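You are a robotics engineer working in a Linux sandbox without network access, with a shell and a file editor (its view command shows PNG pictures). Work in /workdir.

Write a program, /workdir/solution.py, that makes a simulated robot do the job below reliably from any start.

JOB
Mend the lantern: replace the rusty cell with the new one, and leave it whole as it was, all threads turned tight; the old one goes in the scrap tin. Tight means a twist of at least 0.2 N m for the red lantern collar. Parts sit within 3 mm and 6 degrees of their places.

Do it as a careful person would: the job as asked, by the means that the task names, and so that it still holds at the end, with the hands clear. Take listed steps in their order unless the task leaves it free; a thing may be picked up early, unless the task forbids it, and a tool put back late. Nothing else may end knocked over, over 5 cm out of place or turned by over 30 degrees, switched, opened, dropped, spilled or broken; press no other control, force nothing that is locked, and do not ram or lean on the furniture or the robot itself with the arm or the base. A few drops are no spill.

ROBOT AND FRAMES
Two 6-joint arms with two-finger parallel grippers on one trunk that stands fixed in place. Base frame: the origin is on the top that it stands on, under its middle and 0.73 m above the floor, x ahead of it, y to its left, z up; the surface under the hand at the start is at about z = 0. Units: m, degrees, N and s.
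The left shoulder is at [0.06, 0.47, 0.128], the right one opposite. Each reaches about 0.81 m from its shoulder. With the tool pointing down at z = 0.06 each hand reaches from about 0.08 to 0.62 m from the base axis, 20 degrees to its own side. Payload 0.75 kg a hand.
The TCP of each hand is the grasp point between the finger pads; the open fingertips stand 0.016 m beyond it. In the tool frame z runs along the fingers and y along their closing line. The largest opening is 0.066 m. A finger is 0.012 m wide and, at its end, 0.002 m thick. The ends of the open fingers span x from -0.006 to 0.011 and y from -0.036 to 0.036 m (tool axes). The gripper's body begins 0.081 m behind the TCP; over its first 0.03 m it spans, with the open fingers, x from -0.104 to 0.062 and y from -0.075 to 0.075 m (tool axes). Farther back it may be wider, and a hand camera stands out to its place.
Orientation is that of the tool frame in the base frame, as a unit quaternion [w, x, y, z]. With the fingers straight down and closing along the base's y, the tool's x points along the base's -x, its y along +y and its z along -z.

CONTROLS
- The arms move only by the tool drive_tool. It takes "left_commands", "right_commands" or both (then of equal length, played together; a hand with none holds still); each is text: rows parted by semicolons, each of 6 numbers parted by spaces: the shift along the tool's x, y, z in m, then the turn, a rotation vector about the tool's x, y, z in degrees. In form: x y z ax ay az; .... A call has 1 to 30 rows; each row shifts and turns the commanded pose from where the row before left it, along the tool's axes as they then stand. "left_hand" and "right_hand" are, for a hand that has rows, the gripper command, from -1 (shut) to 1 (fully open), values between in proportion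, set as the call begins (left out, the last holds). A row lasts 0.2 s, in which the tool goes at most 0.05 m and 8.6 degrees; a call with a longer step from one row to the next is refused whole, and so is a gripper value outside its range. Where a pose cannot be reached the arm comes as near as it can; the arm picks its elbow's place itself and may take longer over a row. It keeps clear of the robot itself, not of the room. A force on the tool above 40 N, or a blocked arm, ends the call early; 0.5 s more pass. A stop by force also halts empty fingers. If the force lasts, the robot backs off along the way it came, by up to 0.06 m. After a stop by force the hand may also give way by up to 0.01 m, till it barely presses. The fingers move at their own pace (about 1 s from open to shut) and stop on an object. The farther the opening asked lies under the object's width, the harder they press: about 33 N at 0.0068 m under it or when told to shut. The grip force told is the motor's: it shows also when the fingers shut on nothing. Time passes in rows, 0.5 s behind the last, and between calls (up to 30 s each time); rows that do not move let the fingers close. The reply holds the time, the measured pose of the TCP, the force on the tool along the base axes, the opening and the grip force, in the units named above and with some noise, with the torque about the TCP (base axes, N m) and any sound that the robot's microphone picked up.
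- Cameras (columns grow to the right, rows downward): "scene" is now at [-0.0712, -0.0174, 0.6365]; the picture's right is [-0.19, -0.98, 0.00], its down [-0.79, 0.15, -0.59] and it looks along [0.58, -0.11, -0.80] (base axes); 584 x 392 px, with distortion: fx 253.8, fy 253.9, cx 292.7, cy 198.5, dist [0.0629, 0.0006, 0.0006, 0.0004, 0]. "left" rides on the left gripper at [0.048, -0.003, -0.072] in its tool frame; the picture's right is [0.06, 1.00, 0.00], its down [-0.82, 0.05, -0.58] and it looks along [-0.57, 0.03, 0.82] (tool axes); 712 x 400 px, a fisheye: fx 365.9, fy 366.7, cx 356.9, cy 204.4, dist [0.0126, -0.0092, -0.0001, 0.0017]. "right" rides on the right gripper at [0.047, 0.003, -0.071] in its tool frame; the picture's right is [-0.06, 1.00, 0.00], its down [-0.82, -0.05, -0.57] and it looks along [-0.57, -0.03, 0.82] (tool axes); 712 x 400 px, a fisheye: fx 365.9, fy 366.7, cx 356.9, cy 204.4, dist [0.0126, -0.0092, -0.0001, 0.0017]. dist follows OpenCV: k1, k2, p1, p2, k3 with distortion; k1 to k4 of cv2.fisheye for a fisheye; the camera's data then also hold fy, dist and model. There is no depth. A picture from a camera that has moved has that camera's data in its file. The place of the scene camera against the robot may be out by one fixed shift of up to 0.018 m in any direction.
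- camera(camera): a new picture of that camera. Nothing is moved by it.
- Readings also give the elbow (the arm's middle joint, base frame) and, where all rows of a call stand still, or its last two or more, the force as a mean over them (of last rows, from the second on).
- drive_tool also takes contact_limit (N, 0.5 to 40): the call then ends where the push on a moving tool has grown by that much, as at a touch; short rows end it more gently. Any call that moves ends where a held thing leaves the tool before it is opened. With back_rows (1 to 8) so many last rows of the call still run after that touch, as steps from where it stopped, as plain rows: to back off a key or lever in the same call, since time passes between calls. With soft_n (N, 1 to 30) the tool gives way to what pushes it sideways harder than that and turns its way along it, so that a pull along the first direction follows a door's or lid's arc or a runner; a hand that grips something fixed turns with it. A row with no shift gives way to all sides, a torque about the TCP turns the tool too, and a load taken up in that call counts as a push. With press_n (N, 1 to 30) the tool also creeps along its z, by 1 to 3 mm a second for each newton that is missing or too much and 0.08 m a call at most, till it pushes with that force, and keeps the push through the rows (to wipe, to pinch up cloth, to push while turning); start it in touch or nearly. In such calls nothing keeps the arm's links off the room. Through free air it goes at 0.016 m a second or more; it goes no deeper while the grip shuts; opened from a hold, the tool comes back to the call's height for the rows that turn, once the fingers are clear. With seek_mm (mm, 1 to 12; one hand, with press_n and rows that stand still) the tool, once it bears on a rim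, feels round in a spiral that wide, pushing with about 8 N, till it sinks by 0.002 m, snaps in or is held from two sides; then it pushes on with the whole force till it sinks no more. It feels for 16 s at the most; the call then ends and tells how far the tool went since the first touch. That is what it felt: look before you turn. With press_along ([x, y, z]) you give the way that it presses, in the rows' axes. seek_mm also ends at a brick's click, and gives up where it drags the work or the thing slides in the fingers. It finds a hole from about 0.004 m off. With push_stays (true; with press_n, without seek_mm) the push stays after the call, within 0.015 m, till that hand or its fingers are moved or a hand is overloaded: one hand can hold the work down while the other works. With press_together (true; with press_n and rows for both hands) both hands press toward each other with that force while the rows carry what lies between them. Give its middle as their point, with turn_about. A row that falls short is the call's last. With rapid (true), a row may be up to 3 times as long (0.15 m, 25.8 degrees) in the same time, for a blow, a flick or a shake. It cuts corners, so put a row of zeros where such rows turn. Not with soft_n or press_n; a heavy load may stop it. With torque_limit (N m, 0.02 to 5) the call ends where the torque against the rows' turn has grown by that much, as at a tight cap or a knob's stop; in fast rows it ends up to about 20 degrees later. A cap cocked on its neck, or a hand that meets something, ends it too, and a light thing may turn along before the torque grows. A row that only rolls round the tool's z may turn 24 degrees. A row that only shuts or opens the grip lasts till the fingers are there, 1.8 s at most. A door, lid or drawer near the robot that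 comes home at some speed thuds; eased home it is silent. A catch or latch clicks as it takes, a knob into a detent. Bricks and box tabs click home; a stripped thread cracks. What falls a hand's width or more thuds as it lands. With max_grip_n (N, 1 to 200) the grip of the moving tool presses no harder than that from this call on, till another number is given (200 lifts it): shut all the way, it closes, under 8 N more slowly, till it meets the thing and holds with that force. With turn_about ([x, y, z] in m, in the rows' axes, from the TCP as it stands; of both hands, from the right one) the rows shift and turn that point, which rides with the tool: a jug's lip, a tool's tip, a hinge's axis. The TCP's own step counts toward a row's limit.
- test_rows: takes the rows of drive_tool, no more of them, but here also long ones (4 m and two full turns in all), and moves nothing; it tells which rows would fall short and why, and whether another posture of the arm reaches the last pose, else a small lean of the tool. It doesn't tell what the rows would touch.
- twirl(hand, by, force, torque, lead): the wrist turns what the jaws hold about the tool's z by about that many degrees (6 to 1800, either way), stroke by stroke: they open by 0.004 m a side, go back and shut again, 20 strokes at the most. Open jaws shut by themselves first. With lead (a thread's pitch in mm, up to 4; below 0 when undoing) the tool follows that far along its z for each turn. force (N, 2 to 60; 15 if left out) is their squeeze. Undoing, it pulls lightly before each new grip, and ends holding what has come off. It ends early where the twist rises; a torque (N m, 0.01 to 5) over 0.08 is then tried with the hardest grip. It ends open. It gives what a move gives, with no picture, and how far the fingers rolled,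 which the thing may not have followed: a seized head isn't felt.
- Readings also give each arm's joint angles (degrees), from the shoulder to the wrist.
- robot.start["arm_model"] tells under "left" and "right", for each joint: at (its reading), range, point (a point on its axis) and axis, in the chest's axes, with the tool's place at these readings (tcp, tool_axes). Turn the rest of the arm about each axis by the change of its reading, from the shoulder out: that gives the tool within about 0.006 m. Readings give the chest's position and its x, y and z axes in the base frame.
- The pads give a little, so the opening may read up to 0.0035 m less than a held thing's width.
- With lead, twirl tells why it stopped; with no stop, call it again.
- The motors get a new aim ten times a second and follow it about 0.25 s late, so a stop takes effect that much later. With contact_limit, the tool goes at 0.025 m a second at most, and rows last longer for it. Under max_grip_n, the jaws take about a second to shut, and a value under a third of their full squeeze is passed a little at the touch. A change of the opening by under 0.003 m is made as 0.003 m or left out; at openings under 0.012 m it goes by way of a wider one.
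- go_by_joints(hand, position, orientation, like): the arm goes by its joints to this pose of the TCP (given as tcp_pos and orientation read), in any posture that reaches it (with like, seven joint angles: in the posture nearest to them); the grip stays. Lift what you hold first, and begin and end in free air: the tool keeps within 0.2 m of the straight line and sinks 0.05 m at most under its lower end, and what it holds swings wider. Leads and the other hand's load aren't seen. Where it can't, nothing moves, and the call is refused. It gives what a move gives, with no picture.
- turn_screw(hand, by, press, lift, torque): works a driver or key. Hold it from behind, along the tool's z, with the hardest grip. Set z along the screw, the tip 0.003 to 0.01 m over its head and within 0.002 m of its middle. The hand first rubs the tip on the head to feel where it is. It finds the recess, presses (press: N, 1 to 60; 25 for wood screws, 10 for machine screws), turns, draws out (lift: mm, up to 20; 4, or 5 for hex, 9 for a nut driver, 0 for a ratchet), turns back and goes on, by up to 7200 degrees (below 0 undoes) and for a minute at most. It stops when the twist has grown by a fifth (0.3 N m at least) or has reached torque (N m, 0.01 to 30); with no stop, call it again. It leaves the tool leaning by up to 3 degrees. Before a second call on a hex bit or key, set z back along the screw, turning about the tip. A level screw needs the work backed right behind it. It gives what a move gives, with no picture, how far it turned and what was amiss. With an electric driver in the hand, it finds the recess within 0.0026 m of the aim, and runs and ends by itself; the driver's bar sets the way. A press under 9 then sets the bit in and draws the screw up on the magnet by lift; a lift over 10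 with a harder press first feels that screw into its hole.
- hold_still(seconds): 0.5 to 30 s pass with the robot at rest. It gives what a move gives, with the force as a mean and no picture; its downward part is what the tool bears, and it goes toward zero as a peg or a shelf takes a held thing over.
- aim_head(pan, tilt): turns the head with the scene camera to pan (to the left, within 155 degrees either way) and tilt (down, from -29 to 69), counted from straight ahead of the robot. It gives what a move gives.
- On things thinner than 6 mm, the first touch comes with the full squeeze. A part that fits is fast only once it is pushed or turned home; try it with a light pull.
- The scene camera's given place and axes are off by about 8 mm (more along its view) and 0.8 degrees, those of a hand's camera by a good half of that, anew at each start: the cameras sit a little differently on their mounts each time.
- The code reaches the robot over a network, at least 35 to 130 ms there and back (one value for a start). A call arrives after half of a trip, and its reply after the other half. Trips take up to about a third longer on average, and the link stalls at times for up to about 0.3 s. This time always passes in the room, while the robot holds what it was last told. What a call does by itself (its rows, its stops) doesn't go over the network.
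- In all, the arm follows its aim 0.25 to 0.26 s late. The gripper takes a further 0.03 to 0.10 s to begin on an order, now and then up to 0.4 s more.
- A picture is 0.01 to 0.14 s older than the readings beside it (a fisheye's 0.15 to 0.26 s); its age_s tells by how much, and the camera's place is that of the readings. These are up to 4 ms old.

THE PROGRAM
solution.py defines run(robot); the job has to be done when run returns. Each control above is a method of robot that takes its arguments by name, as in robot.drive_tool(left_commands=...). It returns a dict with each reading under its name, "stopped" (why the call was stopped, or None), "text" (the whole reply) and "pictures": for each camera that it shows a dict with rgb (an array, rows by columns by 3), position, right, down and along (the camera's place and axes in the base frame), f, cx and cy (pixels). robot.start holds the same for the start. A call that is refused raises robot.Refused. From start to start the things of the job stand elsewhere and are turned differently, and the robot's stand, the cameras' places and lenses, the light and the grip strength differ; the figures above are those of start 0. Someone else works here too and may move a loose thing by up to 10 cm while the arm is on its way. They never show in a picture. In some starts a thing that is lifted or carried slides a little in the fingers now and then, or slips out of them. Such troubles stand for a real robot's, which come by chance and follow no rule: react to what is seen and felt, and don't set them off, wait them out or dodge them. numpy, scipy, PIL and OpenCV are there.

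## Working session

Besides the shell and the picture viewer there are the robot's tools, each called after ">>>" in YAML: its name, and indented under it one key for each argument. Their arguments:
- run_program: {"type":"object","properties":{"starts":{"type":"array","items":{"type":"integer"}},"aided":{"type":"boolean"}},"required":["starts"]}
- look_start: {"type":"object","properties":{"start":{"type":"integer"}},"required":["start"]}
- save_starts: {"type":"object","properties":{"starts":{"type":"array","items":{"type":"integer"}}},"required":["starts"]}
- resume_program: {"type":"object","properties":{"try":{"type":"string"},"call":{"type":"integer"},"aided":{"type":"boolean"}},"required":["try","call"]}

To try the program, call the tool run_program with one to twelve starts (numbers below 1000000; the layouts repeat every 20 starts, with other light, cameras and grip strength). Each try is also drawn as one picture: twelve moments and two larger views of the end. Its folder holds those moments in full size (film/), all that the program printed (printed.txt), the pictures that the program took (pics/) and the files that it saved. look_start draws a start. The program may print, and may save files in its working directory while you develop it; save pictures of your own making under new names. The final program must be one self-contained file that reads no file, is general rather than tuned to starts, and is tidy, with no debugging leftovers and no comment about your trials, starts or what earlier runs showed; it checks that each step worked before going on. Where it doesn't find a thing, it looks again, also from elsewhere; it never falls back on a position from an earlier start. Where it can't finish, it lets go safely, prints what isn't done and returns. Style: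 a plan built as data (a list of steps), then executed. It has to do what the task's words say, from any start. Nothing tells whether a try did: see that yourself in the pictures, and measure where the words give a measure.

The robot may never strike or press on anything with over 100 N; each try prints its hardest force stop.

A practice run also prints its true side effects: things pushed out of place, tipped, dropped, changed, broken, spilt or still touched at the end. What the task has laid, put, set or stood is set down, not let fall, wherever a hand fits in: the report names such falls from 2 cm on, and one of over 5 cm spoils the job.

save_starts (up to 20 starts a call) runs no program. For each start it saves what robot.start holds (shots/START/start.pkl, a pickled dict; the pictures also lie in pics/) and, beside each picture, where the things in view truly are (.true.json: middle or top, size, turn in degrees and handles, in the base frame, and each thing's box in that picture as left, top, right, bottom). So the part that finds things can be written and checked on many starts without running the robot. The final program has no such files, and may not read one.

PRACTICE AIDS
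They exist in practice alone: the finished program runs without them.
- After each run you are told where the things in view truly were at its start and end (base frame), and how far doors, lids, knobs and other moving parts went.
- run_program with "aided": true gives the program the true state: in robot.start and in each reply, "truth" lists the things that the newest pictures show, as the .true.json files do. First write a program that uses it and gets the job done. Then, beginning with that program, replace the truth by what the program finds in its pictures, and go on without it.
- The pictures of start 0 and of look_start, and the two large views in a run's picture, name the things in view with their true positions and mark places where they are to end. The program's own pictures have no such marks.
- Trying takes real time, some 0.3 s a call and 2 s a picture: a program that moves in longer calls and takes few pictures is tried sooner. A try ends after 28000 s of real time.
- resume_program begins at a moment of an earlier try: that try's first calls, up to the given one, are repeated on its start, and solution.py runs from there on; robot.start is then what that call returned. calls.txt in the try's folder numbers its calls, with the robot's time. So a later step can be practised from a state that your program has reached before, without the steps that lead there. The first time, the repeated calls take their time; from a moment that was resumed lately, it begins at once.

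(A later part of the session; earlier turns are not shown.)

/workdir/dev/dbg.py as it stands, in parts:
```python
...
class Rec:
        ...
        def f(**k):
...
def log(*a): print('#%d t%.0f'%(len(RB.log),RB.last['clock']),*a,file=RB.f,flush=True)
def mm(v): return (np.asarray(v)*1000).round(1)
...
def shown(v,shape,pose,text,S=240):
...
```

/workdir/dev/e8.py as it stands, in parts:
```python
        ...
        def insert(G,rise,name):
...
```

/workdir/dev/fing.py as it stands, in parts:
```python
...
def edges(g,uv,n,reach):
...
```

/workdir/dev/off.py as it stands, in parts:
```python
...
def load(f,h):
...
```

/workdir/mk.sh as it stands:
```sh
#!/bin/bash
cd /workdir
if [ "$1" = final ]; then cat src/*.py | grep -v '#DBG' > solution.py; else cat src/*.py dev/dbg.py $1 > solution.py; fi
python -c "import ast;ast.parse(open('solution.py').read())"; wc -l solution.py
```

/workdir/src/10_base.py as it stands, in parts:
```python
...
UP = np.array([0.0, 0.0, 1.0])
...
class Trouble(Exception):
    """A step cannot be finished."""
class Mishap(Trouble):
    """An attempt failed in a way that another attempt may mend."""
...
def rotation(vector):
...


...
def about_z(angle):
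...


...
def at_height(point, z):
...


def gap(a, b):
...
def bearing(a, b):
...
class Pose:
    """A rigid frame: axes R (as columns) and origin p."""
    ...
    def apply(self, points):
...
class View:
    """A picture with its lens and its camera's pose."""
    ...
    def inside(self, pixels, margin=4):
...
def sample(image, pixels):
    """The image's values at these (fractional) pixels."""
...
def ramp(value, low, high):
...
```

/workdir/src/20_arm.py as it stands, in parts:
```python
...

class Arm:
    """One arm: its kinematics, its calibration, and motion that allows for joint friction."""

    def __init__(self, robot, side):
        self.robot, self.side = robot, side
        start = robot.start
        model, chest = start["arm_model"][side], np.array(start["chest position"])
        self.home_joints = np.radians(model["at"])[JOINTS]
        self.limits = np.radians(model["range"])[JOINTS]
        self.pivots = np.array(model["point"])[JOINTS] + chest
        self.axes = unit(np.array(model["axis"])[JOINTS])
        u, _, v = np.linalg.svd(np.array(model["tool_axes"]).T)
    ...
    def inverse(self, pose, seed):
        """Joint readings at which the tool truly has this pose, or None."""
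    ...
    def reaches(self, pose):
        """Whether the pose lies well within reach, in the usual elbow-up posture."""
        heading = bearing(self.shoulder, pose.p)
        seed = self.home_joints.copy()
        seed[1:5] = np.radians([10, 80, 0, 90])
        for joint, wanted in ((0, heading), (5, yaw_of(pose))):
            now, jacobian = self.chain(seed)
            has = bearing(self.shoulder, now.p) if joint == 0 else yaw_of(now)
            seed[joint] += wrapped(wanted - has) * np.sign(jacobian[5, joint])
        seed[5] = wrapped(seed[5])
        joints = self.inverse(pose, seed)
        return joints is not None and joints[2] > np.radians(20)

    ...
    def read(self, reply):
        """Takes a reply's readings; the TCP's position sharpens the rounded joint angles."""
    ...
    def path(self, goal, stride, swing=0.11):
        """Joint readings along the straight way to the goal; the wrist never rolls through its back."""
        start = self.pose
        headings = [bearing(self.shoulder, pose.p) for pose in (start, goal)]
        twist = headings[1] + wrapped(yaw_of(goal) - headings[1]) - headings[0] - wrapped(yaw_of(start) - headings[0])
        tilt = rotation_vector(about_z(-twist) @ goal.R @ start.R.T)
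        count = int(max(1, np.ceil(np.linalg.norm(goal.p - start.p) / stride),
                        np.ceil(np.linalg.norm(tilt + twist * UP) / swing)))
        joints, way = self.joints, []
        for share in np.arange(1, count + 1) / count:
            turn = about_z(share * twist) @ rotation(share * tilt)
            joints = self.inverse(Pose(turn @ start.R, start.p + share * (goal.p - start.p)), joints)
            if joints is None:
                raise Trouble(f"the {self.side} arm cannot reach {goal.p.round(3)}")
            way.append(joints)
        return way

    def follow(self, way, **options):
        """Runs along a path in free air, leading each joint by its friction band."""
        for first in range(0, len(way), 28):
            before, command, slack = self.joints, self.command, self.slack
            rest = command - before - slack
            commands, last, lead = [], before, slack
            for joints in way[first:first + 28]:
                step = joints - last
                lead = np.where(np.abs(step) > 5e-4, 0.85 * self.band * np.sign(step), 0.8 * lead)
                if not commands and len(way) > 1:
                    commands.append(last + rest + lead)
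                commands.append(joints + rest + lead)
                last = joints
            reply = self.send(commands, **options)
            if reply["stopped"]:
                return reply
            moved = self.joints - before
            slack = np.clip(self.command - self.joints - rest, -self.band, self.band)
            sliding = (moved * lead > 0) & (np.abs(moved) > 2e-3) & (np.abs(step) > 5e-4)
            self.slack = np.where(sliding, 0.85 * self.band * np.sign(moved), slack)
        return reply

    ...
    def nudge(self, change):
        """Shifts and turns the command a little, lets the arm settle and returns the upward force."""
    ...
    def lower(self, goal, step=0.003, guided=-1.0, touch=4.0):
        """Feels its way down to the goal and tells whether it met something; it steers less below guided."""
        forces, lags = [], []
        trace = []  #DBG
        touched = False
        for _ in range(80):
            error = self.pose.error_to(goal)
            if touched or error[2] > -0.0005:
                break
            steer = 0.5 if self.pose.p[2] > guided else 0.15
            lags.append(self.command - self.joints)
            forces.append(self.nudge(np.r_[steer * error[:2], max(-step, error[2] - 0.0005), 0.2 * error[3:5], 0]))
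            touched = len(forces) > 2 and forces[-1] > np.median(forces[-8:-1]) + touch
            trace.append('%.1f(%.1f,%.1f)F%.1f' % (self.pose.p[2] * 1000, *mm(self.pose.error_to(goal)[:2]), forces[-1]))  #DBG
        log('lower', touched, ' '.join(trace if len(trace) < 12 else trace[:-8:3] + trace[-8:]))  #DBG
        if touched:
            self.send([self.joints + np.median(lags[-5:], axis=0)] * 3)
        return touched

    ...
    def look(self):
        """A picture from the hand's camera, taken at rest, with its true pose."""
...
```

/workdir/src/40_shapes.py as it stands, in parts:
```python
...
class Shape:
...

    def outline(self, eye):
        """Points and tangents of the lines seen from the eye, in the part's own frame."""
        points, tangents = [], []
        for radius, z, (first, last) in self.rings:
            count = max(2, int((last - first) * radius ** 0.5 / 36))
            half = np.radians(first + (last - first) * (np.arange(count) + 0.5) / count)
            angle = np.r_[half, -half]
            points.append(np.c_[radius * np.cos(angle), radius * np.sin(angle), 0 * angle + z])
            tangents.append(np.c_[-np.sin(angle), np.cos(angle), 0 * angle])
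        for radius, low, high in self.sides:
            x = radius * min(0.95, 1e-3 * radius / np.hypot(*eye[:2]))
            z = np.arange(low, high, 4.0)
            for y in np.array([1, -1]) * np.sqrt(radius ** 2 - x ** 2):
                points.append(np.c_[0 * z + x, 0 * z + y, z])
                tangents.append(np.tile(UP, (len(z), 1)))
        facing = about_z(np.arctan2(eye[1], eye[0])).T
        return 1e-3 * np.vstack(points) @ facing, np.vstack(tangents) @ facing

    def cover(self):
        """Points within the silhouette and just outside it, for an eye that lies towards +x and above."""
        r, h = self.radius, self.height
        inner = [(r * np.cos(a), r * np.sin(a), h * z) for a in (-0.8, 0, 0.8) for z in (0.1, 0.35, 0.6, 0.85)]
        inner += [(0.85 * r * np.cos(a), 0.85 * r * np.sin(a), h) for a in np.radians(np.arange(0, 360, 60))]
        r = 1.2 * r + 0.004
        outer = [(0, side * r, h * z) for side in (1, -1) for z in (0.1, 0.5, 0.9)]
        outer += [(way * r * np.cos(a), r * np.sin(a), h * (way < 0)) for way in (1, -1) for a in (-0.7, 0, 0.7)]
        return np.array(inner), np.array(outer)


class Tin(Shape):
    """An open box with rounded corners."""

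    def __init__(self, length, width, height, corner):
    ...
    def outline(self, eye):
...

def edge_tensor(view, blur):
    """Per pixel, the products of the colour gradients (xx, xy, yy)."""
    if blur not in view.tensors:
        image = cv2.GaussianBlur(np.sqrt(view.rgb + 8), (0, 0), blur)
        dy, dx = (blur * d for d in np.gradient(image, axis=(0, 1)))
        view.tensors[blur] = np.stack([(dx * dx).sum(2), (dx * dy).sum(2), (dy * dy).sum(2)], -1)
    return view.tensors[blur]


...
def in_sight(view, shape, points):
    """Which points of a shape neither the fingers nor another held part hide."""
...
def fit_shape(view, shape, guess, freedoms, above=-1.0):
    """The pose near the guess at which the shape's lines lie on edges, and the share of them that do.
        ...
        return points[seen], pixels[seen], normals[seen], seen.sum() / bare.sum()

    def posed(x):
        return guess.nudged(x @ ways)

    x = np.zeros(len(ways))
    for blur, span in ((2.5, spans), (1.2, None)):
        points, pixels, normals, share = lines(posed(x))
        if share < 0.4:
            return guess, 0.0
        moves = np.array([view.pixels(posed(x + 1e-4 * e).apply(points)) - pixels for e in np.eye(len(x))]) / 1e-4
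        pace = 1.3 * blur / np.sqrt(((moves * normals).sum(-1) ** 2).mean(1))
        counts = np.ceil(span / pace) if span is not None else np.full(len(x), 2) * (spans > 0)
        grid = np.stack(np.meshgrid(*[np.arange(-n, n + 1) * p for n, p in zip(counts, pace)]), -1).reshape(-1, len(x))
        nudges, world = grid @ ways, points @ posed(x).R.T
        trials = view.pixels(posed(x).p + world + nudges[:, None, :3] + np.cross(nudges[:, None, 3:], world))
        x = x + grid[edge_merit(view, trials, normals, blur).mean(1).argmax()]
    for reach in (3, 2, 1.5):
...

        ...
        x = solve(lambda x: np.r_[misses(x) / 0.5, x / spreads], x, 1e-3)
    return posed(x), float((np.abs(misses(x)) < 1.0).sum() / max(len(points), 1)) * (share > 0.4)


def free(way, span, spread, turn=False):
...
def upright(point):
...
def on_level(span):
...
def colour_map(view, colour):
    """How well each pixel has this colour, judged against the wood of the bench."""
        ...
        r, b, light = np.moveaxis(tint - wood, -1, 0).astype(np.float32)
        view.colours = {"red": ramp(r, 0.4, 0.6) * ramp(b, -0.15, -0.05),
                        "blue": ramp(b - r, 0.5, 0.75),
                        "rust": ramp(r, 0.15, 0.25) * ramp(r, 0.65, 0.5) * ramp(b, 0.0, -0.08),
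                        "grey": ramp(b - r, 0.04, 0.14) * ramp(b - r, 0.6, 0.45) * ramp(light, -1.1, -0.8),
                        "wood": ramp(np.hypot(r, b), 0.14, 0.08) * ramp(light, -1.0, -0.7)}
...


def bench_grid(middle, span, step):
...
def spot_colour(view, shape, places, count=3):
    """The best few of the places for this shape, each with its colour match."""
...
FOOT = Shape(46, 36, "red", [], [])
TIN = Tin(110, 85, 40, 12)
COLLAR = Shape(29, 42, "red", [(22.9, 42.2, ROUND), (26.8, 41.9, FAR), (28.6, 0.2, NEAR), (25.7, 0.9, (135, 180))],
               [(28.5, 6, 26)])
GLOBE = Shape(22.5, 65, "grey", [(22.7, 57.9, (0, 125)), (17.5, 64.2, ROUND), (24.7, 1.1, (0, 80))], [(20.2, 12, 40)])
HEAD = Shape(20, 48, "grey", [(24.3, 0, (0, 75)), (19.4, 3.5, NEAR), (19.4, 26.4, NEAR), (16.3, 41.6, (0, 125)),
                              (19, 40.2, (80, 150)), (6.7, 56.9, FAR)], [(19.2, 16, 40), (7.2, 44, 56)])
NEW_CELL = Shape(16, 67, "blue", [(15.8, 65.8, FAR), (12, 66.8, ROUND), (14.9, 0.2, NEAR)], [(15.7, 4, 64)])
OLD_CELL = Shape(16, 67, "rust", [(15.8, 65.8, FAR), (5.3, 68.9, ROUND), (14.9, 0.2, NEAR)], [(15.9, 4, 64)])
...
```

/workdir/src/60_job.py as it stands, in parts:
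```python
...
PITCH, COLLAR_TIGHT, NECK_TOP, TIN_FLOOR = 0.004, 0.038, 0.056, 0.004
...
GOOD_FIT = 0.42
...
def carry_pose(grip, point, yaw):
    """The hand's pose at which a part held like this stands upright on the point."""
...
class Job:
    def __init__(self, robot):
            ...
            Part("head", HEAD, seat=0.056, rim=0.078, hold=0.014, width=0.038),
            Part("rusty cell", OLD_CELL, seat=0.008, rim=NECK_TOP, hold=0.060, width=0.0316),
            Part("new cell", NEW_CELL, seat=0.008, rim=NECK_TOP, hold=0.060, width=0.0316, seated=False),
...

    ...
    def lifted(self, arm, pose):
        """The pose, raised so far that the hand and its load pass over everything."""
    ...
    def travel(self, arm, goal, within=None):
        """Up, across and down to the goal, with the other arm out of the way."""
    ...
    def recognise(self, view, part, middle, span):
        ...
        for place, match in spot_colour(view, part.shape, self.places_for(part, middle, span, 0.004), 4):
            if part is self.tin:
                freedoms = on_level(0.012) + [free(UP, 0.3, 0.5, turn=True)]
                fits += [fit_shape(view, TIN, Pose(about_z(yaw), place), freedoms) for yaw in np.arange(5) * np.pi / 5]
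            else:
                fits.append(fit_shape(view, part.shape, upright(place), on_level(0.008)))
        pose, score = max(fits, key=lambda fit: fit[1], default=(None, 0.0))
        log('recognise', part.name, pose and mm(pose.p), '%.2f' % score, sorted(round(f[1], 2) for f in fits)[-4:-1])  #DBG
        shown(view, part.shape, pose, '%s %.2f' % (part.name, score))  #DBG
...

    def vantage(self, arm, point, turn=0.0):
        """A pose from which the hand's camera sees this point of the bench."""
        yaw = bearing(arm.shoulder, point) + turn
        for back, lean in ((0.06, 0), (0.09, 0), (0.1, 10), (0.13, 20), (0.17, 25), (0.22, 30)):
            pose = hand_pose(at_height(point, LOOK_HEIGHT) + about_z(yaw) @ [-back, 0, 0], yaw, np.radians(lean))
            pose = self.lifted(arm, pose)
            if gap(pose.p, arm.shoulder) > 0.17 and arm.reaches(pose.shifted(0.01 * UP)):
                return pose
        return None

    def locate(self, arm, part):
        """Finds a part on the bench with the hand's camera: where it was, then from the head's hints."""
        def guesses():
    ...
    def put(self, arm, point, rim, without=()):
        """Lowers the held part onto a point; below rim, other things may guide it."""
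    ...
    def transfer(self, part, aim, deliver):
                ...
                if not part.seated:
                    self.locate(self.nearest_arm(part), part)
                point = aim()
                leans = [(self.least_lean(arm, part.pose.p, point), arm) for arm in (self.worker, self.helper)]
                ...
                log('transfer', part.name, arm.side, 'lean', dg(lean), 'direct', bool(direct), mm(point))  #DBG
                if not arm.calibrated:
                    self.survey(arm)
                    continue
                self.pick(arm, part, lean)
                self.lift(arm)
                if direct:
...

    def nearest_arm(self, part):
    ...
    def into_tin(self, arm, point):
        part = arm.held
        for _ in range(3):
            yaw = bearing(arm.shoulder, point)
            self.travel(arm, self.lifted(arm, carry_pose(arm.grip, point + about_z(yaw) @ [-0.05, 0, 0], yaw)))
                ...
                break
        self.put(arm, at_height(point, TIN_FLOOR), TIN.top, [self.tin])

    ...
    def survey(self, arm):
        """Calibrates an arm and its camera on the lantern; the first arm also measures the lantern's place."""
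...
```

```bash
cd /workdir; cut -c1-260 runs/015_start0/notes.txt; echo; cut -c1-330 runs/015_start16/notes.txt
```

```text
#0 t0 STEP find the lantern, the new cell and the tin
#5 t8           TRUE new 319 50 35 y66 t0 | head 330 160 85 y-90 t0 | refl 330 160 90 y-90 t0 | globe 330 160 92 y-90 t0 | collar 330 160 59 y-90 t0 | foot 329 160 28 y-90 t0
#11 t15           TRUE tin 349 -82 20 y-166 t0
#41 t50 calib left 12 30 0.24 [ 0.  -0.1  0.3 -0.9  1.3  3.4] [ 47.9  -4.5 -78.9] [325.9 162.4   0. ] [0.  0.  0.3]
#41 t50 hint new cell [(array([0.306, 0.042, 0.   ]), 0.6951235665215386)]
#45 t55 recognise new cell [315.3  52.6   0. ] 0.87 [np.float64(0.2)]
#45 t55 hint tin [(array([ 0.342, -0.096,  0.   ]), 0.8272287555866771)]

#0 t0 STEP find the lantern, the new cell and the tin
#5 t8           TRUE new 297 -149 35 y158 t0 | head 330 10 85 y-90 t0 | refl 330 10 90 y-90 t0 | globe 330 10 92 y-90 t0 | collar 330 10 59 y-90 t0 | tin 408 -215 20 y-105 t0
#9 t13           TRUE foot 329 10 28 y-90 t0
#45 t54 calib left 12 32 0.23 [ 0.   0.3 -0.2 -1.7  0.4 -0.1] [ 47.5  -5.6 -71.1] [333.7  13.8   0. ] [0.  0.  0.8]
#45 t54 hint new cell [(array([ 0.294, -0.162,  0.   ]), 0.7727290789286295)]
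#88 t108 calib right 12 29 0.29 [ 2.2  0.3  0.2 -4.8 -1.  -3.2] [ 46.7   2.8 -77.8] [326.1  10.2   0. ] [0.  0.  0.7]
#93 t114 recognise new cell [ 295.1 -150.8    0. ] 0.99 [np.float64(0.38), np.float64(0.4)]
#93 t114 hint tin [(array([ 0.432, -0.222,  0.   ]), 0.872961032225026)]
#96 t117 recognise tin [ 422.8 -211.     0. ] 0.49 [np.float64(0.39), np.float64(0.43), np.float64(0.46)]
#96 t117 STEP unscrew the collar
#106 t135 undo 0 None [333.3  12.5  71.6] [-1.7  3.4  3.6] [ 0.56  0.35 -0.03] 0.0563
#111 t143 undo 1 None [333.7  14.7  70.3] [ 1.5 -3.7 -2. ] [-0.55 -0.4  -0.06] 0.056
#116 t151 undo 2 None [334.   12.8  75.1] [-1.1  2.6  5.5] [ 0.47  0.27 -0.06] 0.0563
#122 t161 undo 3 None [333.5  13.8  75.5] [ 4.3 -6.9 -0.7] [ 0.04  0.26 -0.02] 0.056
#128 t170 undo 4 None [333.6  13.8  79.5] [ 1.5 -2.1 -0.5] [ 0.33  0.24 -0.09] 0.0563
#136 t180 undo 5 None [333.8  13.5  79.9] [-4.   6.1 -1.6] [-0.26 -0.2  -0.03] 0.0561
#142 t189 undo 6 None [333.8  13.5  81.2] [ 5.3 -6.3 -0.6] [0.18 0.12 0.02] 0.0561
#146 t193           TRUE collar 330 10 71 y85 t0
#146 t193 STEP take the collar off
#146 t193 transfer collar left lean 0.0 direct True [250. 180.   0.]
#159 t212 lower False 109.6(0.7,-0.0)F1.4 106.2(0.6,0.3)F2.3 103.6(0.4,0.3)F1.7 101.0(0.4,0.3)F1.6 98.0(0.0,0.6)F2.0 92.9(0.9,-0.4)F1.4 90.8(0.7,-0.4)F1.9 87.6(0.3,-0.2)F1.3 85.3(-0.5,0.6)F1.8 83.0(-0.8,0.9)F2.2 78.3(0.0,-0.5)F0.6
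#160 t213 closed collar 0.0561 26.0 [333.6  14.3  78.3]
#164 t219           TRUE collar 330 11 158 y84 t0
#164 t219 in hand collar w 0.0561 at [333.4  15.  136.9] change [ 0.4 -0.2  1. ] tilt [0.  0.2] 0.94
#168 t226           TRUE collar 248 178 39 y87 t0
#168 t226 in hand collar w 0.0561 at [249.7 181.6  18.7] change [0. 0. 0.] tilt [-0.3  0.1] 0.99
#175 t235 lower True 43.9(-0.2,-1.0)F1.8 40.7(-0.5,-0.3)F1.5 37.5(0.3,0.5)F1.7 34.4(-0.0,1.2)F1.9 32.0(0.3,0.9)F1.8 28.8(-0.3,1.1)F1.9 28.5(-0.3,1.1)F13.8
#176 t236 put collar True [ 0.3 -1.2  0.2] tilt [-0.1  0.3]
#180 t242           TRUE collar 249 176 21 y87 t0
#180 t242 refine collar [250.9 178.9   0. ] [0.6 0.1 0. ] 0.93
#180 t242 STEP take the globe off
#180 t242 transfer globe left lean 0.0 direct True [170.  80.   0.]
#184 t248 refine globe [333.8  13.9  59. ] [0.1 0.1 0. ] 0.76
#196 t264 lower False 129.2(-0.1,-0.0)F1.3 127.5(-0.0,0.1)F1.8 123.1(0.5,-0.3)F1.1 120.5(0.2,-0.3)F1.4 118.0(0.1,0.1)F0.9 114.8(0.1,0.2)F1.0 112.5(0.2,0.1)F1.3 109.5(0.5,-0.0)F1.0 107.4(0.4,0.0)F0.9 105.8(0.1,0.1)F0.6 105.2(0.1,0.5)F1.2
#197 t266 closed globe 0.0438 26.0 [333.6  13.1 104.6]
#201 t272           TRUE globe 330 10 162 y-89 t0
#201 t272 in hand globe w 0.0438 at [333.7  13.4 128.8] change [-0.1 -0.1  0.2] tilt [ 0.3 -0.2] 0.74
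#205 t278           TRUE globe 168 78 53 y-104 t1
#205 t278 in hand globe w 0.0438 at [170.8  79.9  20.5] change [ 0.3  0.  -0. ] tilt [-0.2 -0. ] 0.76
#212 t287 lower True 62.1(-0.6,0.2)F1.9 59.5(-0.6,0.2)F1.9 56.8(-0.5,0.5)F1.8 53.3(-0.3,-0.2)F1.6 50.0(-0.4,0.1)F1.5 48.1(-0.7,0.3)F1.7 46.1(-0.6,0.8)F8.2
#213 t288 put globe True [ 0.8 -0.8  0.3] tilt [-0.2  0.1]
#217 t293           TRUE globe 168 77 33 y-104 t0
#217 t293 refine globe [171.   78.9   0. ] [ 0.2 -0.4  0. ] 0.84
#217 t293 STEP take the light head with its reflector off
#217 t293 transfer head left lean 0.0 direct True [170. -40.   0.]
#222 t299 refine head [333.8  14.1  56. ] [0.1 0.3 0. ] 0.85
#238 t321 lower False 99.3(0.3,-0.4)F0.8 92.9(-0.5,0.0)F0.1 85.8(-0.0,0.2)F0.7 83.3(0.2,-0.2)F0.7 82.4(0.0,0.4)F1.1 79.4(0.3,0.0)F0.9 78.9(0.3,-0.0)F-0.5 78.9(0.3,0.0)F-0.2 78.8(0.3,0.0)F0.3 78.6(-0.2,0.4)F1.5 78.2(-0.3,0.4)F1.1
#239 t323 closed head 0.038 25.7 [334.2  13.8  77.6]
#243 t327           TRUE head 330 10 120 y-89 t1 | refl 330 10 125 y-89 t1
#243 t327 in hand head w 0.038 at [333.6  14.5  90.6] change [ 0.1 -0.1  0.1] tilt [ 0.6 -0.8] 0.77
#249 t334           TRUE head 167 -43 46 y-108 t0 | refl 167 -43 51 y-108 t0
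#249 t334 in hand head w 0.038 at [171.2 -40.9  17.5] change [ 0.  -0.   0.1] tilt [ 0.  -0.1] 0.77
#261 t350 lower True 39.7(-1.1,1.6)F-1.3 33.8(0.4,0.9)F-0.8 32.2(0.6,0.4)F-0.5 30.5(0.6,0.2)F-0.3 30.3(0.5,0.4)F-0.0 30.0(0.3,1.4)F1.0 28.0(0.7,0.9)F1.1 25.9(0.8,0.0)F0.3 22.8(0.6,-0.6)F1.0 22.1(0.4,0.2)F4.8
#262 t351 put head True [-0.4 -0.6  0.2] tilt [-0.   0.7]
#266 t357           TRUE head 166 -43 29 y-108 t0 | refl 166 -43 34 y-108 t0 | old 330 10 43 y-89 t0
#266 t357 refine head [169.7 -40.5   0. ] [0.2 0.1 0. ] 0.67
#266 t357 STEP put the rusty cell in the scrap tin
#266 t357 transfer rusty cell left lean 0.0 direct False [210.  20.   0.]
#271 t362 refine rusty cell [333.   14.6   8. ] [-0.7  0.8  0. ] 0.86
#284 t380 lower False 98.8(0.2,0.1)F0.8 91.7(0.3,-0.1)F1.3 88.4(0.5,-0.3)F1.0 88.3(0.1,0.2)F1.0 84.9(0.1,-0.2)F0.7 84.0(-0.4,0.4)F1.8 83.6(-0.4,0.1)F0.5 81.4(-0.5,0.4)F2.0 79.0(-0.8,0.8)F1.6 74.7(-0.2,-0.6)F1.4
#285 t381 closed rusty cell 0.0309 26.1 [333.   15.7  72.4]
#289 t388           TRUE old 329 11 124 y-89 t0
#289 t388 in hand rusty cell w 0.0309 at [332.1  15.8  88.4] change [-0.5 -0.3  0.5] tilt [ 0.6 -0.5] 0.81
#294 t393           TRUE old 208 17 52 y-101 t1
#294 t393 in hand rusty cell w 0.0309 at [210.9  20.4  17.1] change [-0.2  0.1  0.1] tilt [-0.2  0.3] 0.89
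#301 t403 lower True 79.5(-1.0,-0.0)F0.9 75.6(-0.6,0.2)F0.5 72.5(-0.3,-0.1)F0.3 70.3(-0.4,0.1)F0.8 66.8(0.4,-0.0)F0.6 65.0(0.1,0.6)F4.4 64.8(0.1,1.4)F6.9
#302 t404 put rusty cell True [ 0.2 -2.2 -0.3] tilt [-0.2  0.6]
#306 t408           TRUE old 207 16 35 y-102 t0
#306 t408 refine rusty cell [210.4  18.5   0. ] [0.3 0.7 0. ] 0.81
#311 t412 recognise rusty cell [210.3  18.8   0. ] 0.97 [np.float64(0.31), np.float64(0.34)]
#311 t412 transfer rusty cell right lean 0.0 direct True [ 422.8 -211.     0. ]
#317 t422 refine rusty cell [202.9  13.7   0. ] [-7.4 -5.2  0. ] 0.72
#332 t442 lower False 91.6(-0.8,0.2)F0.2 88.5(0.1,0.1)F1.1 85.0(0.4,-0.2)F1.6 82.0(0.3,-0.3)F0.6 80.9(0.3,-0.4)F1.8 77.4(0.4,-0.5)F1.9 75.5(0.4,-0.2)F1.6 72.2(0.5,-0.5)F1.8 69.6(0.5,-0.4)F2.4 64.5(0.1,1.4)F-0.0
#333 t444 closed rusty cell 0.031 25.7 [202.9  12.7  64.5]
#336 t448           TRUE old 207 15 105 y-102 t2
#336 t448 in hand rusty cell w 0.031 at [202.8  12.3  69.8] change [0.6 0.6 0.1] tilt [1.  1.7] 0.86
#341 t454           TRUE old 382 -240 122 y-140 t1
#341 t454 recognise tin [ 418.8 -227.9    0. ] 0.80 [np.float64(0.33), np.float64(0.33), np.float64(0.36)]
#344 t456           TRUE old 378 -255 120 y-141 t0
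#344 t456 recognise tin [ 408.7 -217.4    0. ] 0.74 [np.float64(0.36), np.float64(0.42), np.float64(0.56)]
#347 t459           TRUE old 369 -247 120 y-139 t1
#347 t459 recognise tin [ 471.3 -285.2    0. ] 0.33 [np.float64(0.08), np.float64(0.26), np.float64(0.31)]
#347 t459 MISHAP the tin is not where it was
```

View /workdir/runs/015_start16/fits.jpg

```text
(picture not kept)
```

```bash
cd /workdir; python - <<'E'
s=open('src/20_arm.py').read()
a=s.index("        joints, way = self.joints, []\n        for share in np.arange(1, count + 1) / count:\n            turn");b=s.index("    def follow(")
s=s[:a]+'''        way, skipped = [self.joints], 0
        for share in np.arange(1, count + 1) / count:
            turn = about_z(share * twist) @ rotation(share * tilt)
            joints = self.inverse(Pose(turn @ start.R, start.p + share * (goal.p - start.p)), way[-1])
            if joints is None or joints[2] < LEAST_ELBOW_BEND / 2:
                skipped += 1
            else:
                way += list(np.linspace(way[-1], joints, 2 + 2 * skipped)[1:])
                skipped = 0
        if skipped:
            raise Trouble(f"the {self.side} arm cannot reach {goal.p.round(3)}")
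        return way[1:]

'''+s[b:]
s=s.replace("joints[2] > np.radians(20)","joints[2] > LEAST_ELBOW_BEND")
s=s.replace("\n\n\nclass Arm:","\nLEAST_ELBOW_BEND = np.radians(20)\n\n\nclass Arm:")
s=s.replace('''            if touched or error[2] > -0.0005:
                break
            steer = 0.5 if self.pose.p[2] > guided else 0.15
            lags.append(self.command - self.joints)
            forces.append(self.nudge(np.r_[steer * error[:2], max(-step, error[2] - 0.0005), 0.2 * error[3:5], 0]))
''','''            if touched or error[2] > -0.0013:
                break
            steer = 0.5 if self.pose.p[2] > guided and error[2] < -0.006 else 0.15
            lags.append(self.command - self.joints)
            forces.append(self.nudge(np.r_[steer * error[:2], max(-step, 0.45 * error[2]), 0.4 * steer * error[3:5], 0]))
''')
open('src/20_arm.py','w').write(s)

s=open('src/40_shapes.py').read()
a=s.index("    def outline(self, eye):\n        facing = (self.normals");b=s.index("def edge_tensor")
s=s[:a]+'''    def outline(self, eye):
        return self.rim, np.cross(UP, self.normals)

    def match(self, view, poses):
        """How well the tin's grey fills its rim, and ends beyond it, at each of these poses."""
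        rim, normals = self.rim[::3], self.normals[::3]
        shares = []
        for offsets in (np.vstack([rim - 0.005 * normals, rim * [0.5, 0.5, 1]]),
                        np.vstack([rim + 0.007 * normals, (rim + 0.007 * normals) * [1, 1, 0]])):
            points = np.array([pose.apply(offsets) for pose in poses])
            pixels = view.pixels(points)
            seen = view.inside(pixels, 1) & in_sight(view, self, points)
            grey = sample(colour_map(view, "grey"), pixels)
            if shares:
                grey, seen = np.minimum(*np.split(grey, 2, 1)), np.logical_and(*np.split(seen, 2, 1))
            shares.append((grey * seen).sum(1) / np.maximum(seen.sum(1), 0.3 * seen.shape[1]))
        return shares[0] - shares[1]

    def fit(self, view, place):
        """The tin's pose near this place, and the share of its rim that lies on edges."""
        poses = [Pose(about_z(yaw), point) for point in bench_grid(place, 0.03, 0.006) for yaw in np.arange(12) * np.pi / 12]
        match = self.match(view, poses)
        return self.fit_near(view, poses[match.argmax()]) if match.max() > 0.5 else (None, 0.0)

    def fit_near(self, view, guess):
        pose, score = fit_shape(view, self, guess, on_level(0.01) + [free(UP, 0.2, 0.3, turn=True)])
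        return pose, min(score, self.match(view, [pose])[0] - 0.25)


'''+s[b:]
open('src/40_shapes.py','w').write(s)

s=open('src/60_job.py').read()
s=s.replace('''            if part is self.tin:
                freedoms = on_level(0.012) + [free(UP, 0.3, 0.5, turn=True)]
                fits += [fit_shape(view, TIN, Pose(about_z(yaw), place), freedoms) for yaw in np.arange(5) * np.pi / 5]
            else:
                fits.append(fit_shape(view, part.shape, upright(place), on_level(0.008)))
''','''            fits.append(part.shape.fit(view, place))
''')
s=s.replace("sorted(round(f[1], 2) for f in fits)","sorted(round(float(f[1]), 2) for f in fits)")
a=s.index("        for _ in range(3):\n            yaw = bearing(arm.shoulder, point)");b=s.index("        self.put(arm, at_height(point, TIN_FLOOR)")
s=s[:a]+'''        yaw = bearing(arm.shoulder, point)
        self.travel(arm, self.lifted(arm, carry_pose(arm.grip, point + about_z(yaw) @ [-0.045, 0, 0], yaw)))
        view = arm.look()
        pose, score = TIN.fit_near(view, self.tin.pose)
        log('tin', mm(pose.p), mm(pose.p - point), '%.2f' % score)  #DBG
        shown(view, TIN, pose, 'tin %.2f' % score)  #DBG
        if score < GOOD_FIT:
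            raise Mishap("the tin is not where it was")
        self.tin.pose, point = pose, pose.p
'''+s[b:]
s=s.replace('''                if not arm.calibrated:
                    self.survey(arm)
                    continue
''','''                if not arm.calibrated:
                    self.survey(arm)
                if not part.seated and arm is not finder:
                    self.locate(arm, part)
''')
s=s.replace('''                    self.locate(self.nearest_arm(part), part)
                point = aim()''','''                    finder = self.nearest_arm(part)
                    self.locate(finder, part)
                point = aim()''')
s=s.replace("hold=0.060","hold=0.061")
open('src/60_job.py','w').write(s)
s=open('src/40_shapes.py').read()
s=s.replace('''        return np.array(inner), np.array(outer)
''','''        return np.array(inner), np.array(outer)

    def fit(self, view, place):
        """The part's pose, standing near this place, and the share of its lines that lie on edges."""
        return fit_shape(view, self, upright(place), on_level(0.008))
''')
open('src/40_shapes.py','w').write(s)
E
cat > dev/off2.py <<'E'
import sys,pickle,time,glob,json;sys.path.insert(0,'.')
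import numpy as np
from PIL import Image
exec(''.join(open(f).read() for f in sorted(glob.glob('src/*.py'))))
exec(open('dev/dbg.py').read().split('_run=run')[0])
class RBc: pass
RB=RBc();RB.ims=[];RB.pic=0;RB.log=[];RB.last={'clock':0};RB.f=sys.stdout
SH={'collar':COLLAR,'globe':GLOBE,'head':HEAD,'rusty cell':OLD_CELL,'new cell':NEW_CELL,'tin':TIN}
TN={'collar':'red lantern collar','globe':'clear lantern globe','head':'white light head','rusty cell':'rusty cell','new cell':'cell','tin':'scrap tin','refl':'silver reflector'}
def views(run,only=None):
    st,lg,V=pickle.load(open(f'runs/{run}/log.pkl','rb'));files=sorted(f for f in glob.glob(f'runs/{run}/pics/*.png') if not f.split('/')[-1].startswith('000_'))
    files.sort(key=lambda f:int(f.split('/')[-1].split('_')[0]))
    cams=[i+1 for i,l in enumerate(lg) if l[0]=='camera'];F=dict(zip(cams,files))
    for d in V:
        if only and d['i'] not in only: continue
        v=View(dict(d['data'],rgb=np.array(Image.open(F[d['i']]).convert('RGB'))));v.pose=Pose(*d['pose']);v.tool=Pose(*d['tool']);v.joints=d['joints'];v.opening=d['opening'];v.i=d['i'];v.truth=d['truth'];v.side=d['side'];v.file=F[d['i']]
        if d['held']: v.held=(v.tool@Pose(*d['held'][1:]),SH[d['held'][0]])
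        RB.pic=v.i
        yield v
def true(v,name):
    T=v.truth or []
    for t in (T['things'] if isinstance(T,dict) else T):
        if t['name']==TN[name] and 'centre' in t: return t
def sheet(cols=8,out='dev/m.png'):
    ims=RB.ims
    while len(ims)%cols: ims.append(ims[0]*0)
    cv2.imwrite(out,np.vstack([np.hstack(ims[i:i+cols]) for i in range(0,len(ims),cols)]))
E
cat > dev/t2.py <<'E'
exec(open('dev/off2.py').read())
for run in sys.argv[1:]:
  for v in views(run):
    t=true(v,'tin')
    if t is None or v.i<45: continue
    p=at_height(t['centre'],0)
    if gap(p,v.tool.p)>.2: continue
    t0=time.time();fits=[TIN.fit(v,q) for q,m in spot_colour(v,TIN,bench_grid(p,.14,.004),4)];pose,sc=max(fits,key=lambda f:f[1],default=(None,0))
    p2,s2=TIN.fit_near(v,Pose(about_z(np.radians(t['yaw'])),p))
    print(v.i,pose and mm(pose.p-p),'%.2f'%sc,[round(float(f[1]),2) for f in fits],mm(p2.p-p),'%.2f %.2f'%(s2,TIN.match(v,[p2])[0]),'%.1fs'%(time.time()-t0));shown(v,TIN,pose,'%.2f'%sc);shown(v,TIN,p2,'near %.2f'%s2)
sheet()
E
python dev/t2.py 015_start16 015_start0
```

```text
60 None 0.00 [-0.21, 0.0] [0. 0. 0.] -0.25 0.00 0.3s
70 [-50.4  13.7   0. ] 0.62 [0.0, 0.62, 0.0, 0.0] [-9.2  4.3  0. ] 0.12 0.37 0.4s
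88 [107.8 158.3   0. ] 0.27 [0.27] [0. 0. 0.] -0.25 0.00 0.2s
93 [0.8 2.5 0. ] 0.25 [0.0, 0.25, 0.0, 0.0] [0.8 2.5 0. ] 0.25 0.50 0.4s
96 [-5.5  1.3  0. ] 0.53 [0.53, 0.0, 0.0, 0.0] [-4.6  4.   0. ] 0.54 0.89 0.4s
341 [1.7 2.3 0. ] 0.10 [0.1, 0.0, 0.0, 0.0] [1.7 2.3 0. ] 0.10 0.35 0.4s
344 [-8. -4.  0.] 0.00 [0.0, 0.0, 0.0, 0.0] [1.9 2.1 0. ] 0.00 0.28 0.4s
347 [  0. -18.   0.] 0.00 [0.0, 0.0, 0.0, 0.0] [0. 0. 0.] -0.20 0.05 0.4s
349 [  0. -18.   0.] 0.00 [0.0, 0.0, 0.0, 0.0] [0. 0. 0.] -0.20 0.05 0.4s
351 [  0. -18.   0.] 0.00 [0.0, 0.0, 0.0, 0.0] [0. 0. 0.] -0.20 0.05 0.4s
45 [-1.5  6.1  0. ] 0.30 [0.3, 0.27, 0.13, 0.0] [-4.5  3.6  0. ] 0.36 0.61 0.4s
50 None 0.00 [-0.05, -0.08, 0.0] [0. 0. 0.] -0.25 0.00 0.3s
54 [-13.1 -16.3   0. ] 0.68 [0.59, 0.0, 0.0, 0.68] [-10.2 -15.5   0. ] 0.70 0.95 0.4s
61 [111.2  78.4   0. ] 0.19 [-0.03, 0.19] [0. 0. 0.] -0.25 0.00 0.3s
64 None 0.00 [] [0. 0. 0.] -0.25 0.00 0.1s
69 None 0.00 [] [0. 0. 0.] -0.25 0.00 0.1s
```

View /workdir/dev/m.png

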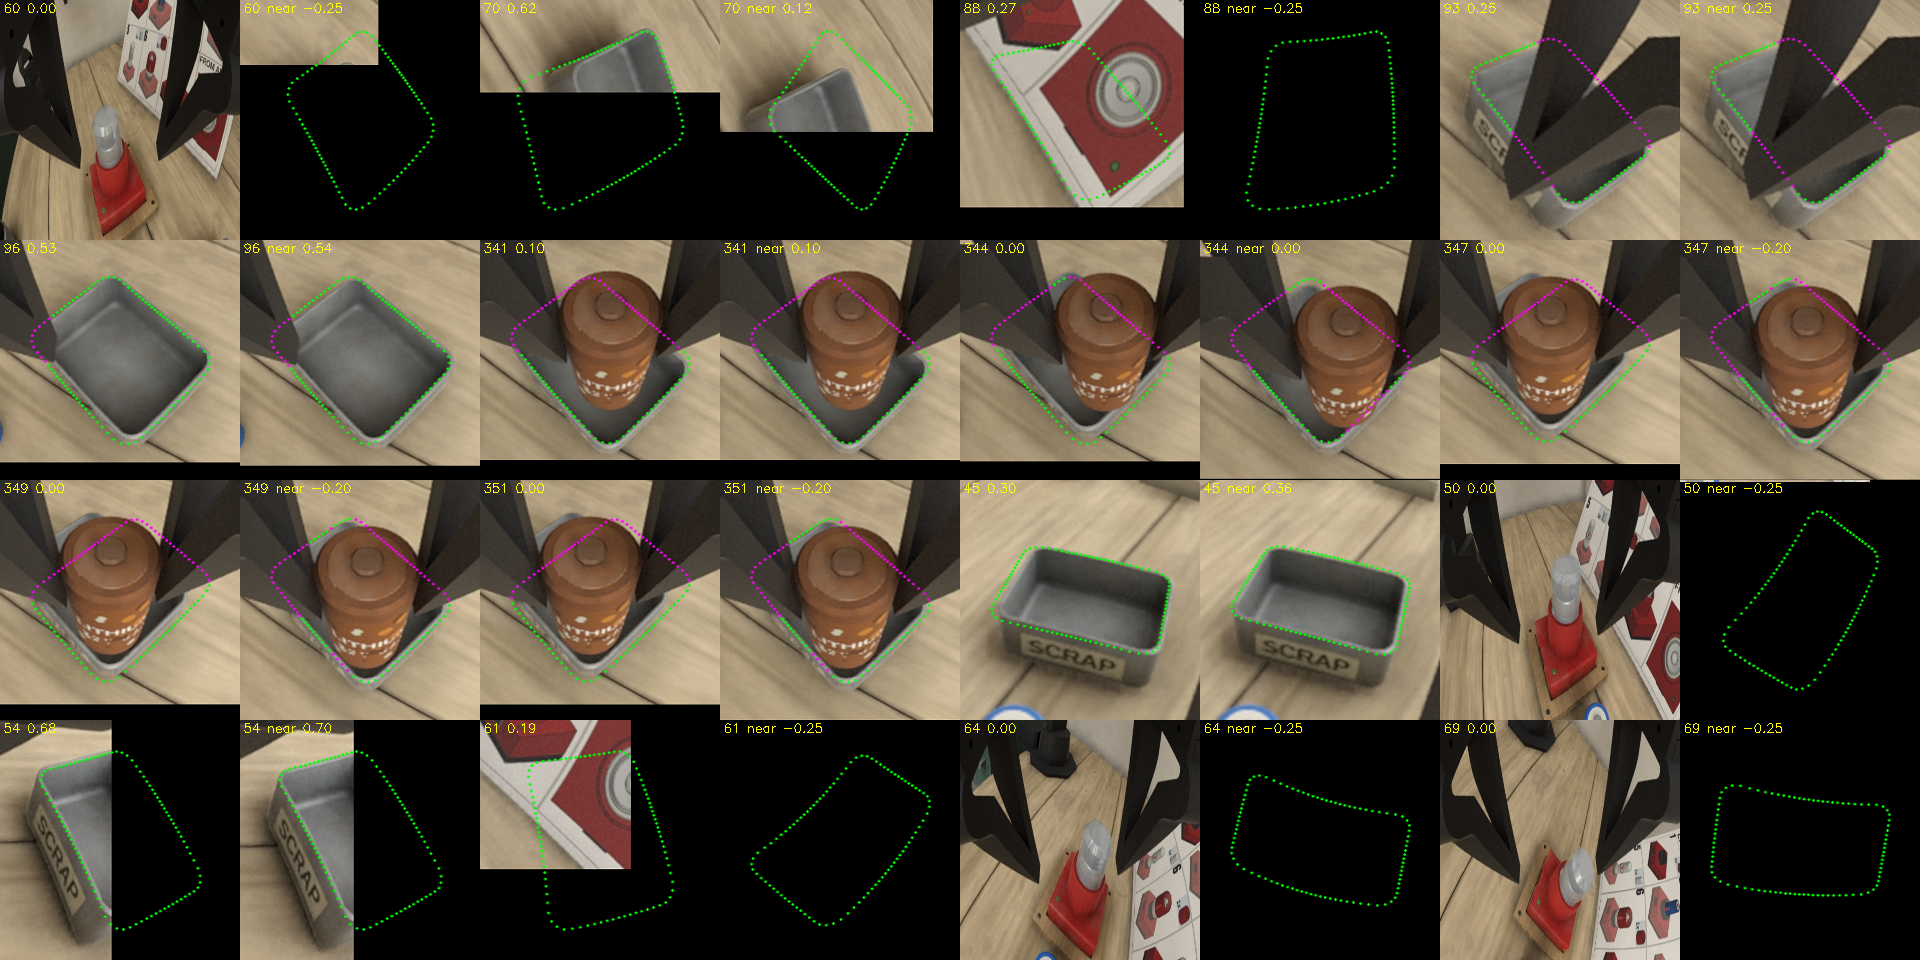

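```bash
cd /workdir; cat > dev/t3.py <<'E'
exec(open('dev/off2.py').read())
for run,i in (('015_start16',96),('015_start16',341),('015_start0',45)):
  for v in views(run,[i]):
    t=true(v,'tin');p,sc=TIN.fit_near(v,Pose(about_z(np.radians(t['yaw'])),at_height(t['centre'],0)))
    x,y=np.meshgrid(np.arange(-75,75,.25),np.arange(-62.5,62.5,.25));P=p.apply(1e-3*np.stack([x,y,0*x+40],-1));im=(255*(sample(v.rgb,v.pixels(P))/255)**.7).astype(np.uint8)[...,::-1].copy()
    for a in range(-70,71,10): cv2.line(im,(300+4*a,0),(300+4*a,500),(0,255,0) if a==0 else (0,160,160),1) if abs(a) in(0,50) else None
    for a in (-40,0,40): cv2.line(im,(0,250+4*a),(600,250+4*a),(0,160,160),1)
    RB.ims.append(im)
sheet(3)
E
python dev/t3.py
```

```text
(no output)
```

View /workdir/dev/m.png

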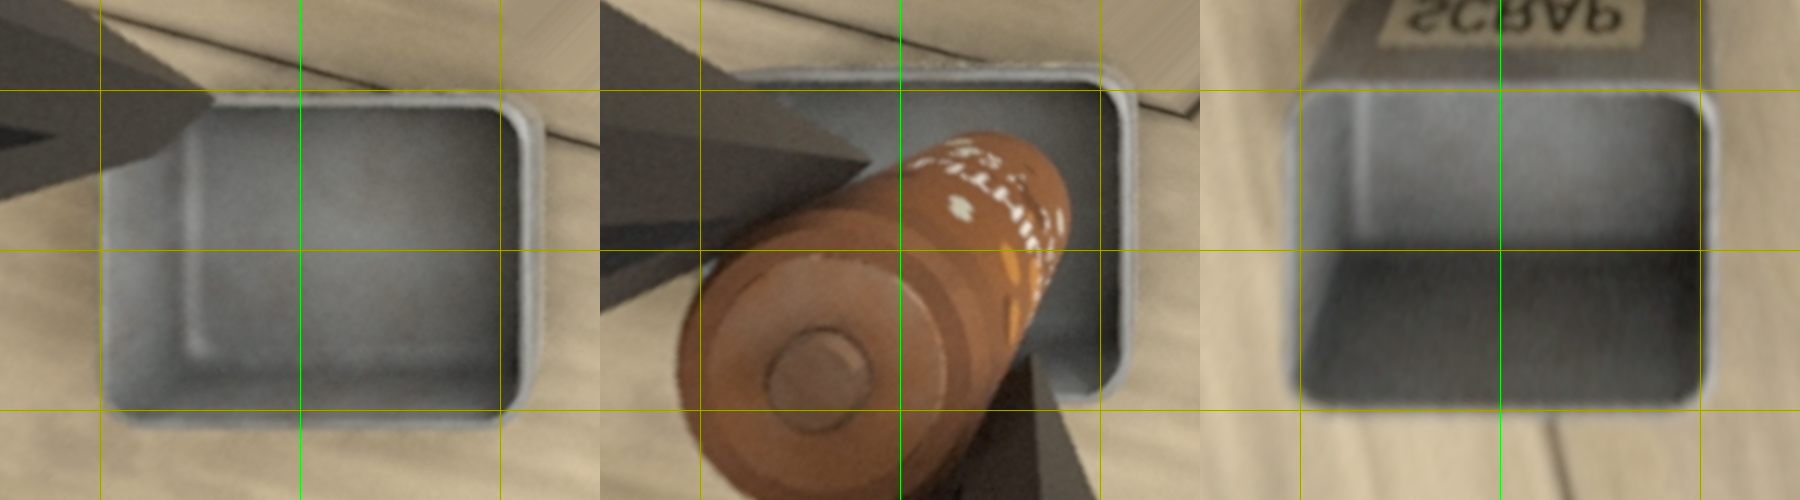

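```bash
cd /workdir; python - <<'E'
s=open('src/40_shapes.py').read()
s=s.replace('''        return self.rim, np.cross(UP, self.normals)
''','''        near = (self.normals * (eye - self.rim)).sum(1, keepdims=True) > 0
        return self.rim - 0.003 * near * self.normals, np.cross(UP, self.normals)
''')
s=s.replace("Tin(110, 85, 40, 12)","Tin(109, 84, 40, 12)")
s=s.replace('grey = sample(colour_map(view, "grey"), pixels)','grey = sample(colour_map(view, "dull"), pixels)')
s=s.replace('''        view.colours = {"red"''','''        dull = ramp(b - r, 0.04, 0.14) * ramp(b - r, 0.6, 0.45)
        view.colours = {"red"''')
s=s.replace('''"grey": ramp(b - r, 0.04, 0.14) * ramp(b - r, 0.6, 0.45) * ramp(light, -1.1, -0.8),''','''"dull": dull,
                        "grey": dull * ramp(light, -1.1, -0.8),''')
s=s.replace("if share < 0.4:","if share < 0.3:").replace("(share > 0.4)","(share > 0.3)").replace("0.3 * seen.shape[1]","0.2 * seen.shape[1]")
open('src/40_shapes.py','w').write(s)
s=open('src/60_job.py').read()
s=s.replace("point + about_z(yaw) @ [-0.045, 0, 0], yaw)))","point + about_z(yaw) @ [-0.035, 0, -0.1], yaw)))".replace('-0.1]','0.095]'))
open('src/60_job.py','w').write(s)
E
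python dev/t2.py 015_start16 015_start0; ./mk.sh
```

```text
60 [ 99.3 145.1   0. ] 0.44 [0.44, 0.0] [0. 0. 0.] -0.25 0.00 0.3s
70 [-43.7  -2.4   0. ] 0.68 [0.0, 0.68, 0.0, 0.0] [ -1.  -12.6   0. ] 0.10 0.35 0.4s
88 [104.4 153.8   0. ] 0.30 [0.3] [0. 0. 0.] -0.25 0.00 0.2s
93 [-3.1 -0.2  0. ] 0.75 [0.0, 0.75, 0.75, 0.0] [-6.2  0.5  0. ] 0.75 1.00 0.4s
96 [-2.8 -0.2  0. ] 0.74 [0.74, 0.0, 0.0, 0.0] [-2.8 -0.2  0. ] 0.73 1.00 0.4s
341 [-2.4 -0.2  0. ] 0.75 [0.75, 0.0, 0.0, 0.0] [-2.4 -0.2  0. ] 0.75 1.00 0.4s
344 [-2.3 -0.2  0. ] 0.58 [0.58, 0.0, 0.0, 0.0] [-2.3 -0.2  0. ] 0.58 0.83 0.4s
347 [  6.7 -15.2   0. ] 0.33 [0.33, 0.0, 0.0, 0.0] [0. 0. 0.] 0.00 0.33 0.4s
349 [  6.6 -15.3   0. ] 0.33 [0.33, 0.0, 0.0, 0.0] [0. 0. 0.] 0.00 0.33 0.4s
351 [  6.6 -15.2   0. ] 0.25 [0.25, 0.0, 0.0, 0.0] [0. 0. 0.] 0.00 0.33 0.4s
45 [-2.4  7.2  0. ] 0.75 [0.74, 0.37, 0.75, 0.0] [-2.3  7.2  0. ] 0.74 1.00 0.4s
50 [110.   66.8   0. ] 0.04 [0.04, 0.0, 0.0] [0. 0. 0.] -0.25 0.00 0.3s
54 [-13.5 -12.8   0. ] 0.74 [0.0, 0.0, 0.14, 0.74] [-10.7 -12.1   0. ] 0.74 0.99 0.4s
61 [136.8  96.1   0. ] -0.03 [-0.03] [0. 0. 0.] -0.25 0.00 0.2s
64 None 0.00 [] [0. 0. 0.] -0.25 0.00 0.1s
69 None 0.00 [] [0. 0. 0.] -0.25 0.00 0.1s
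1447 solution.py
```

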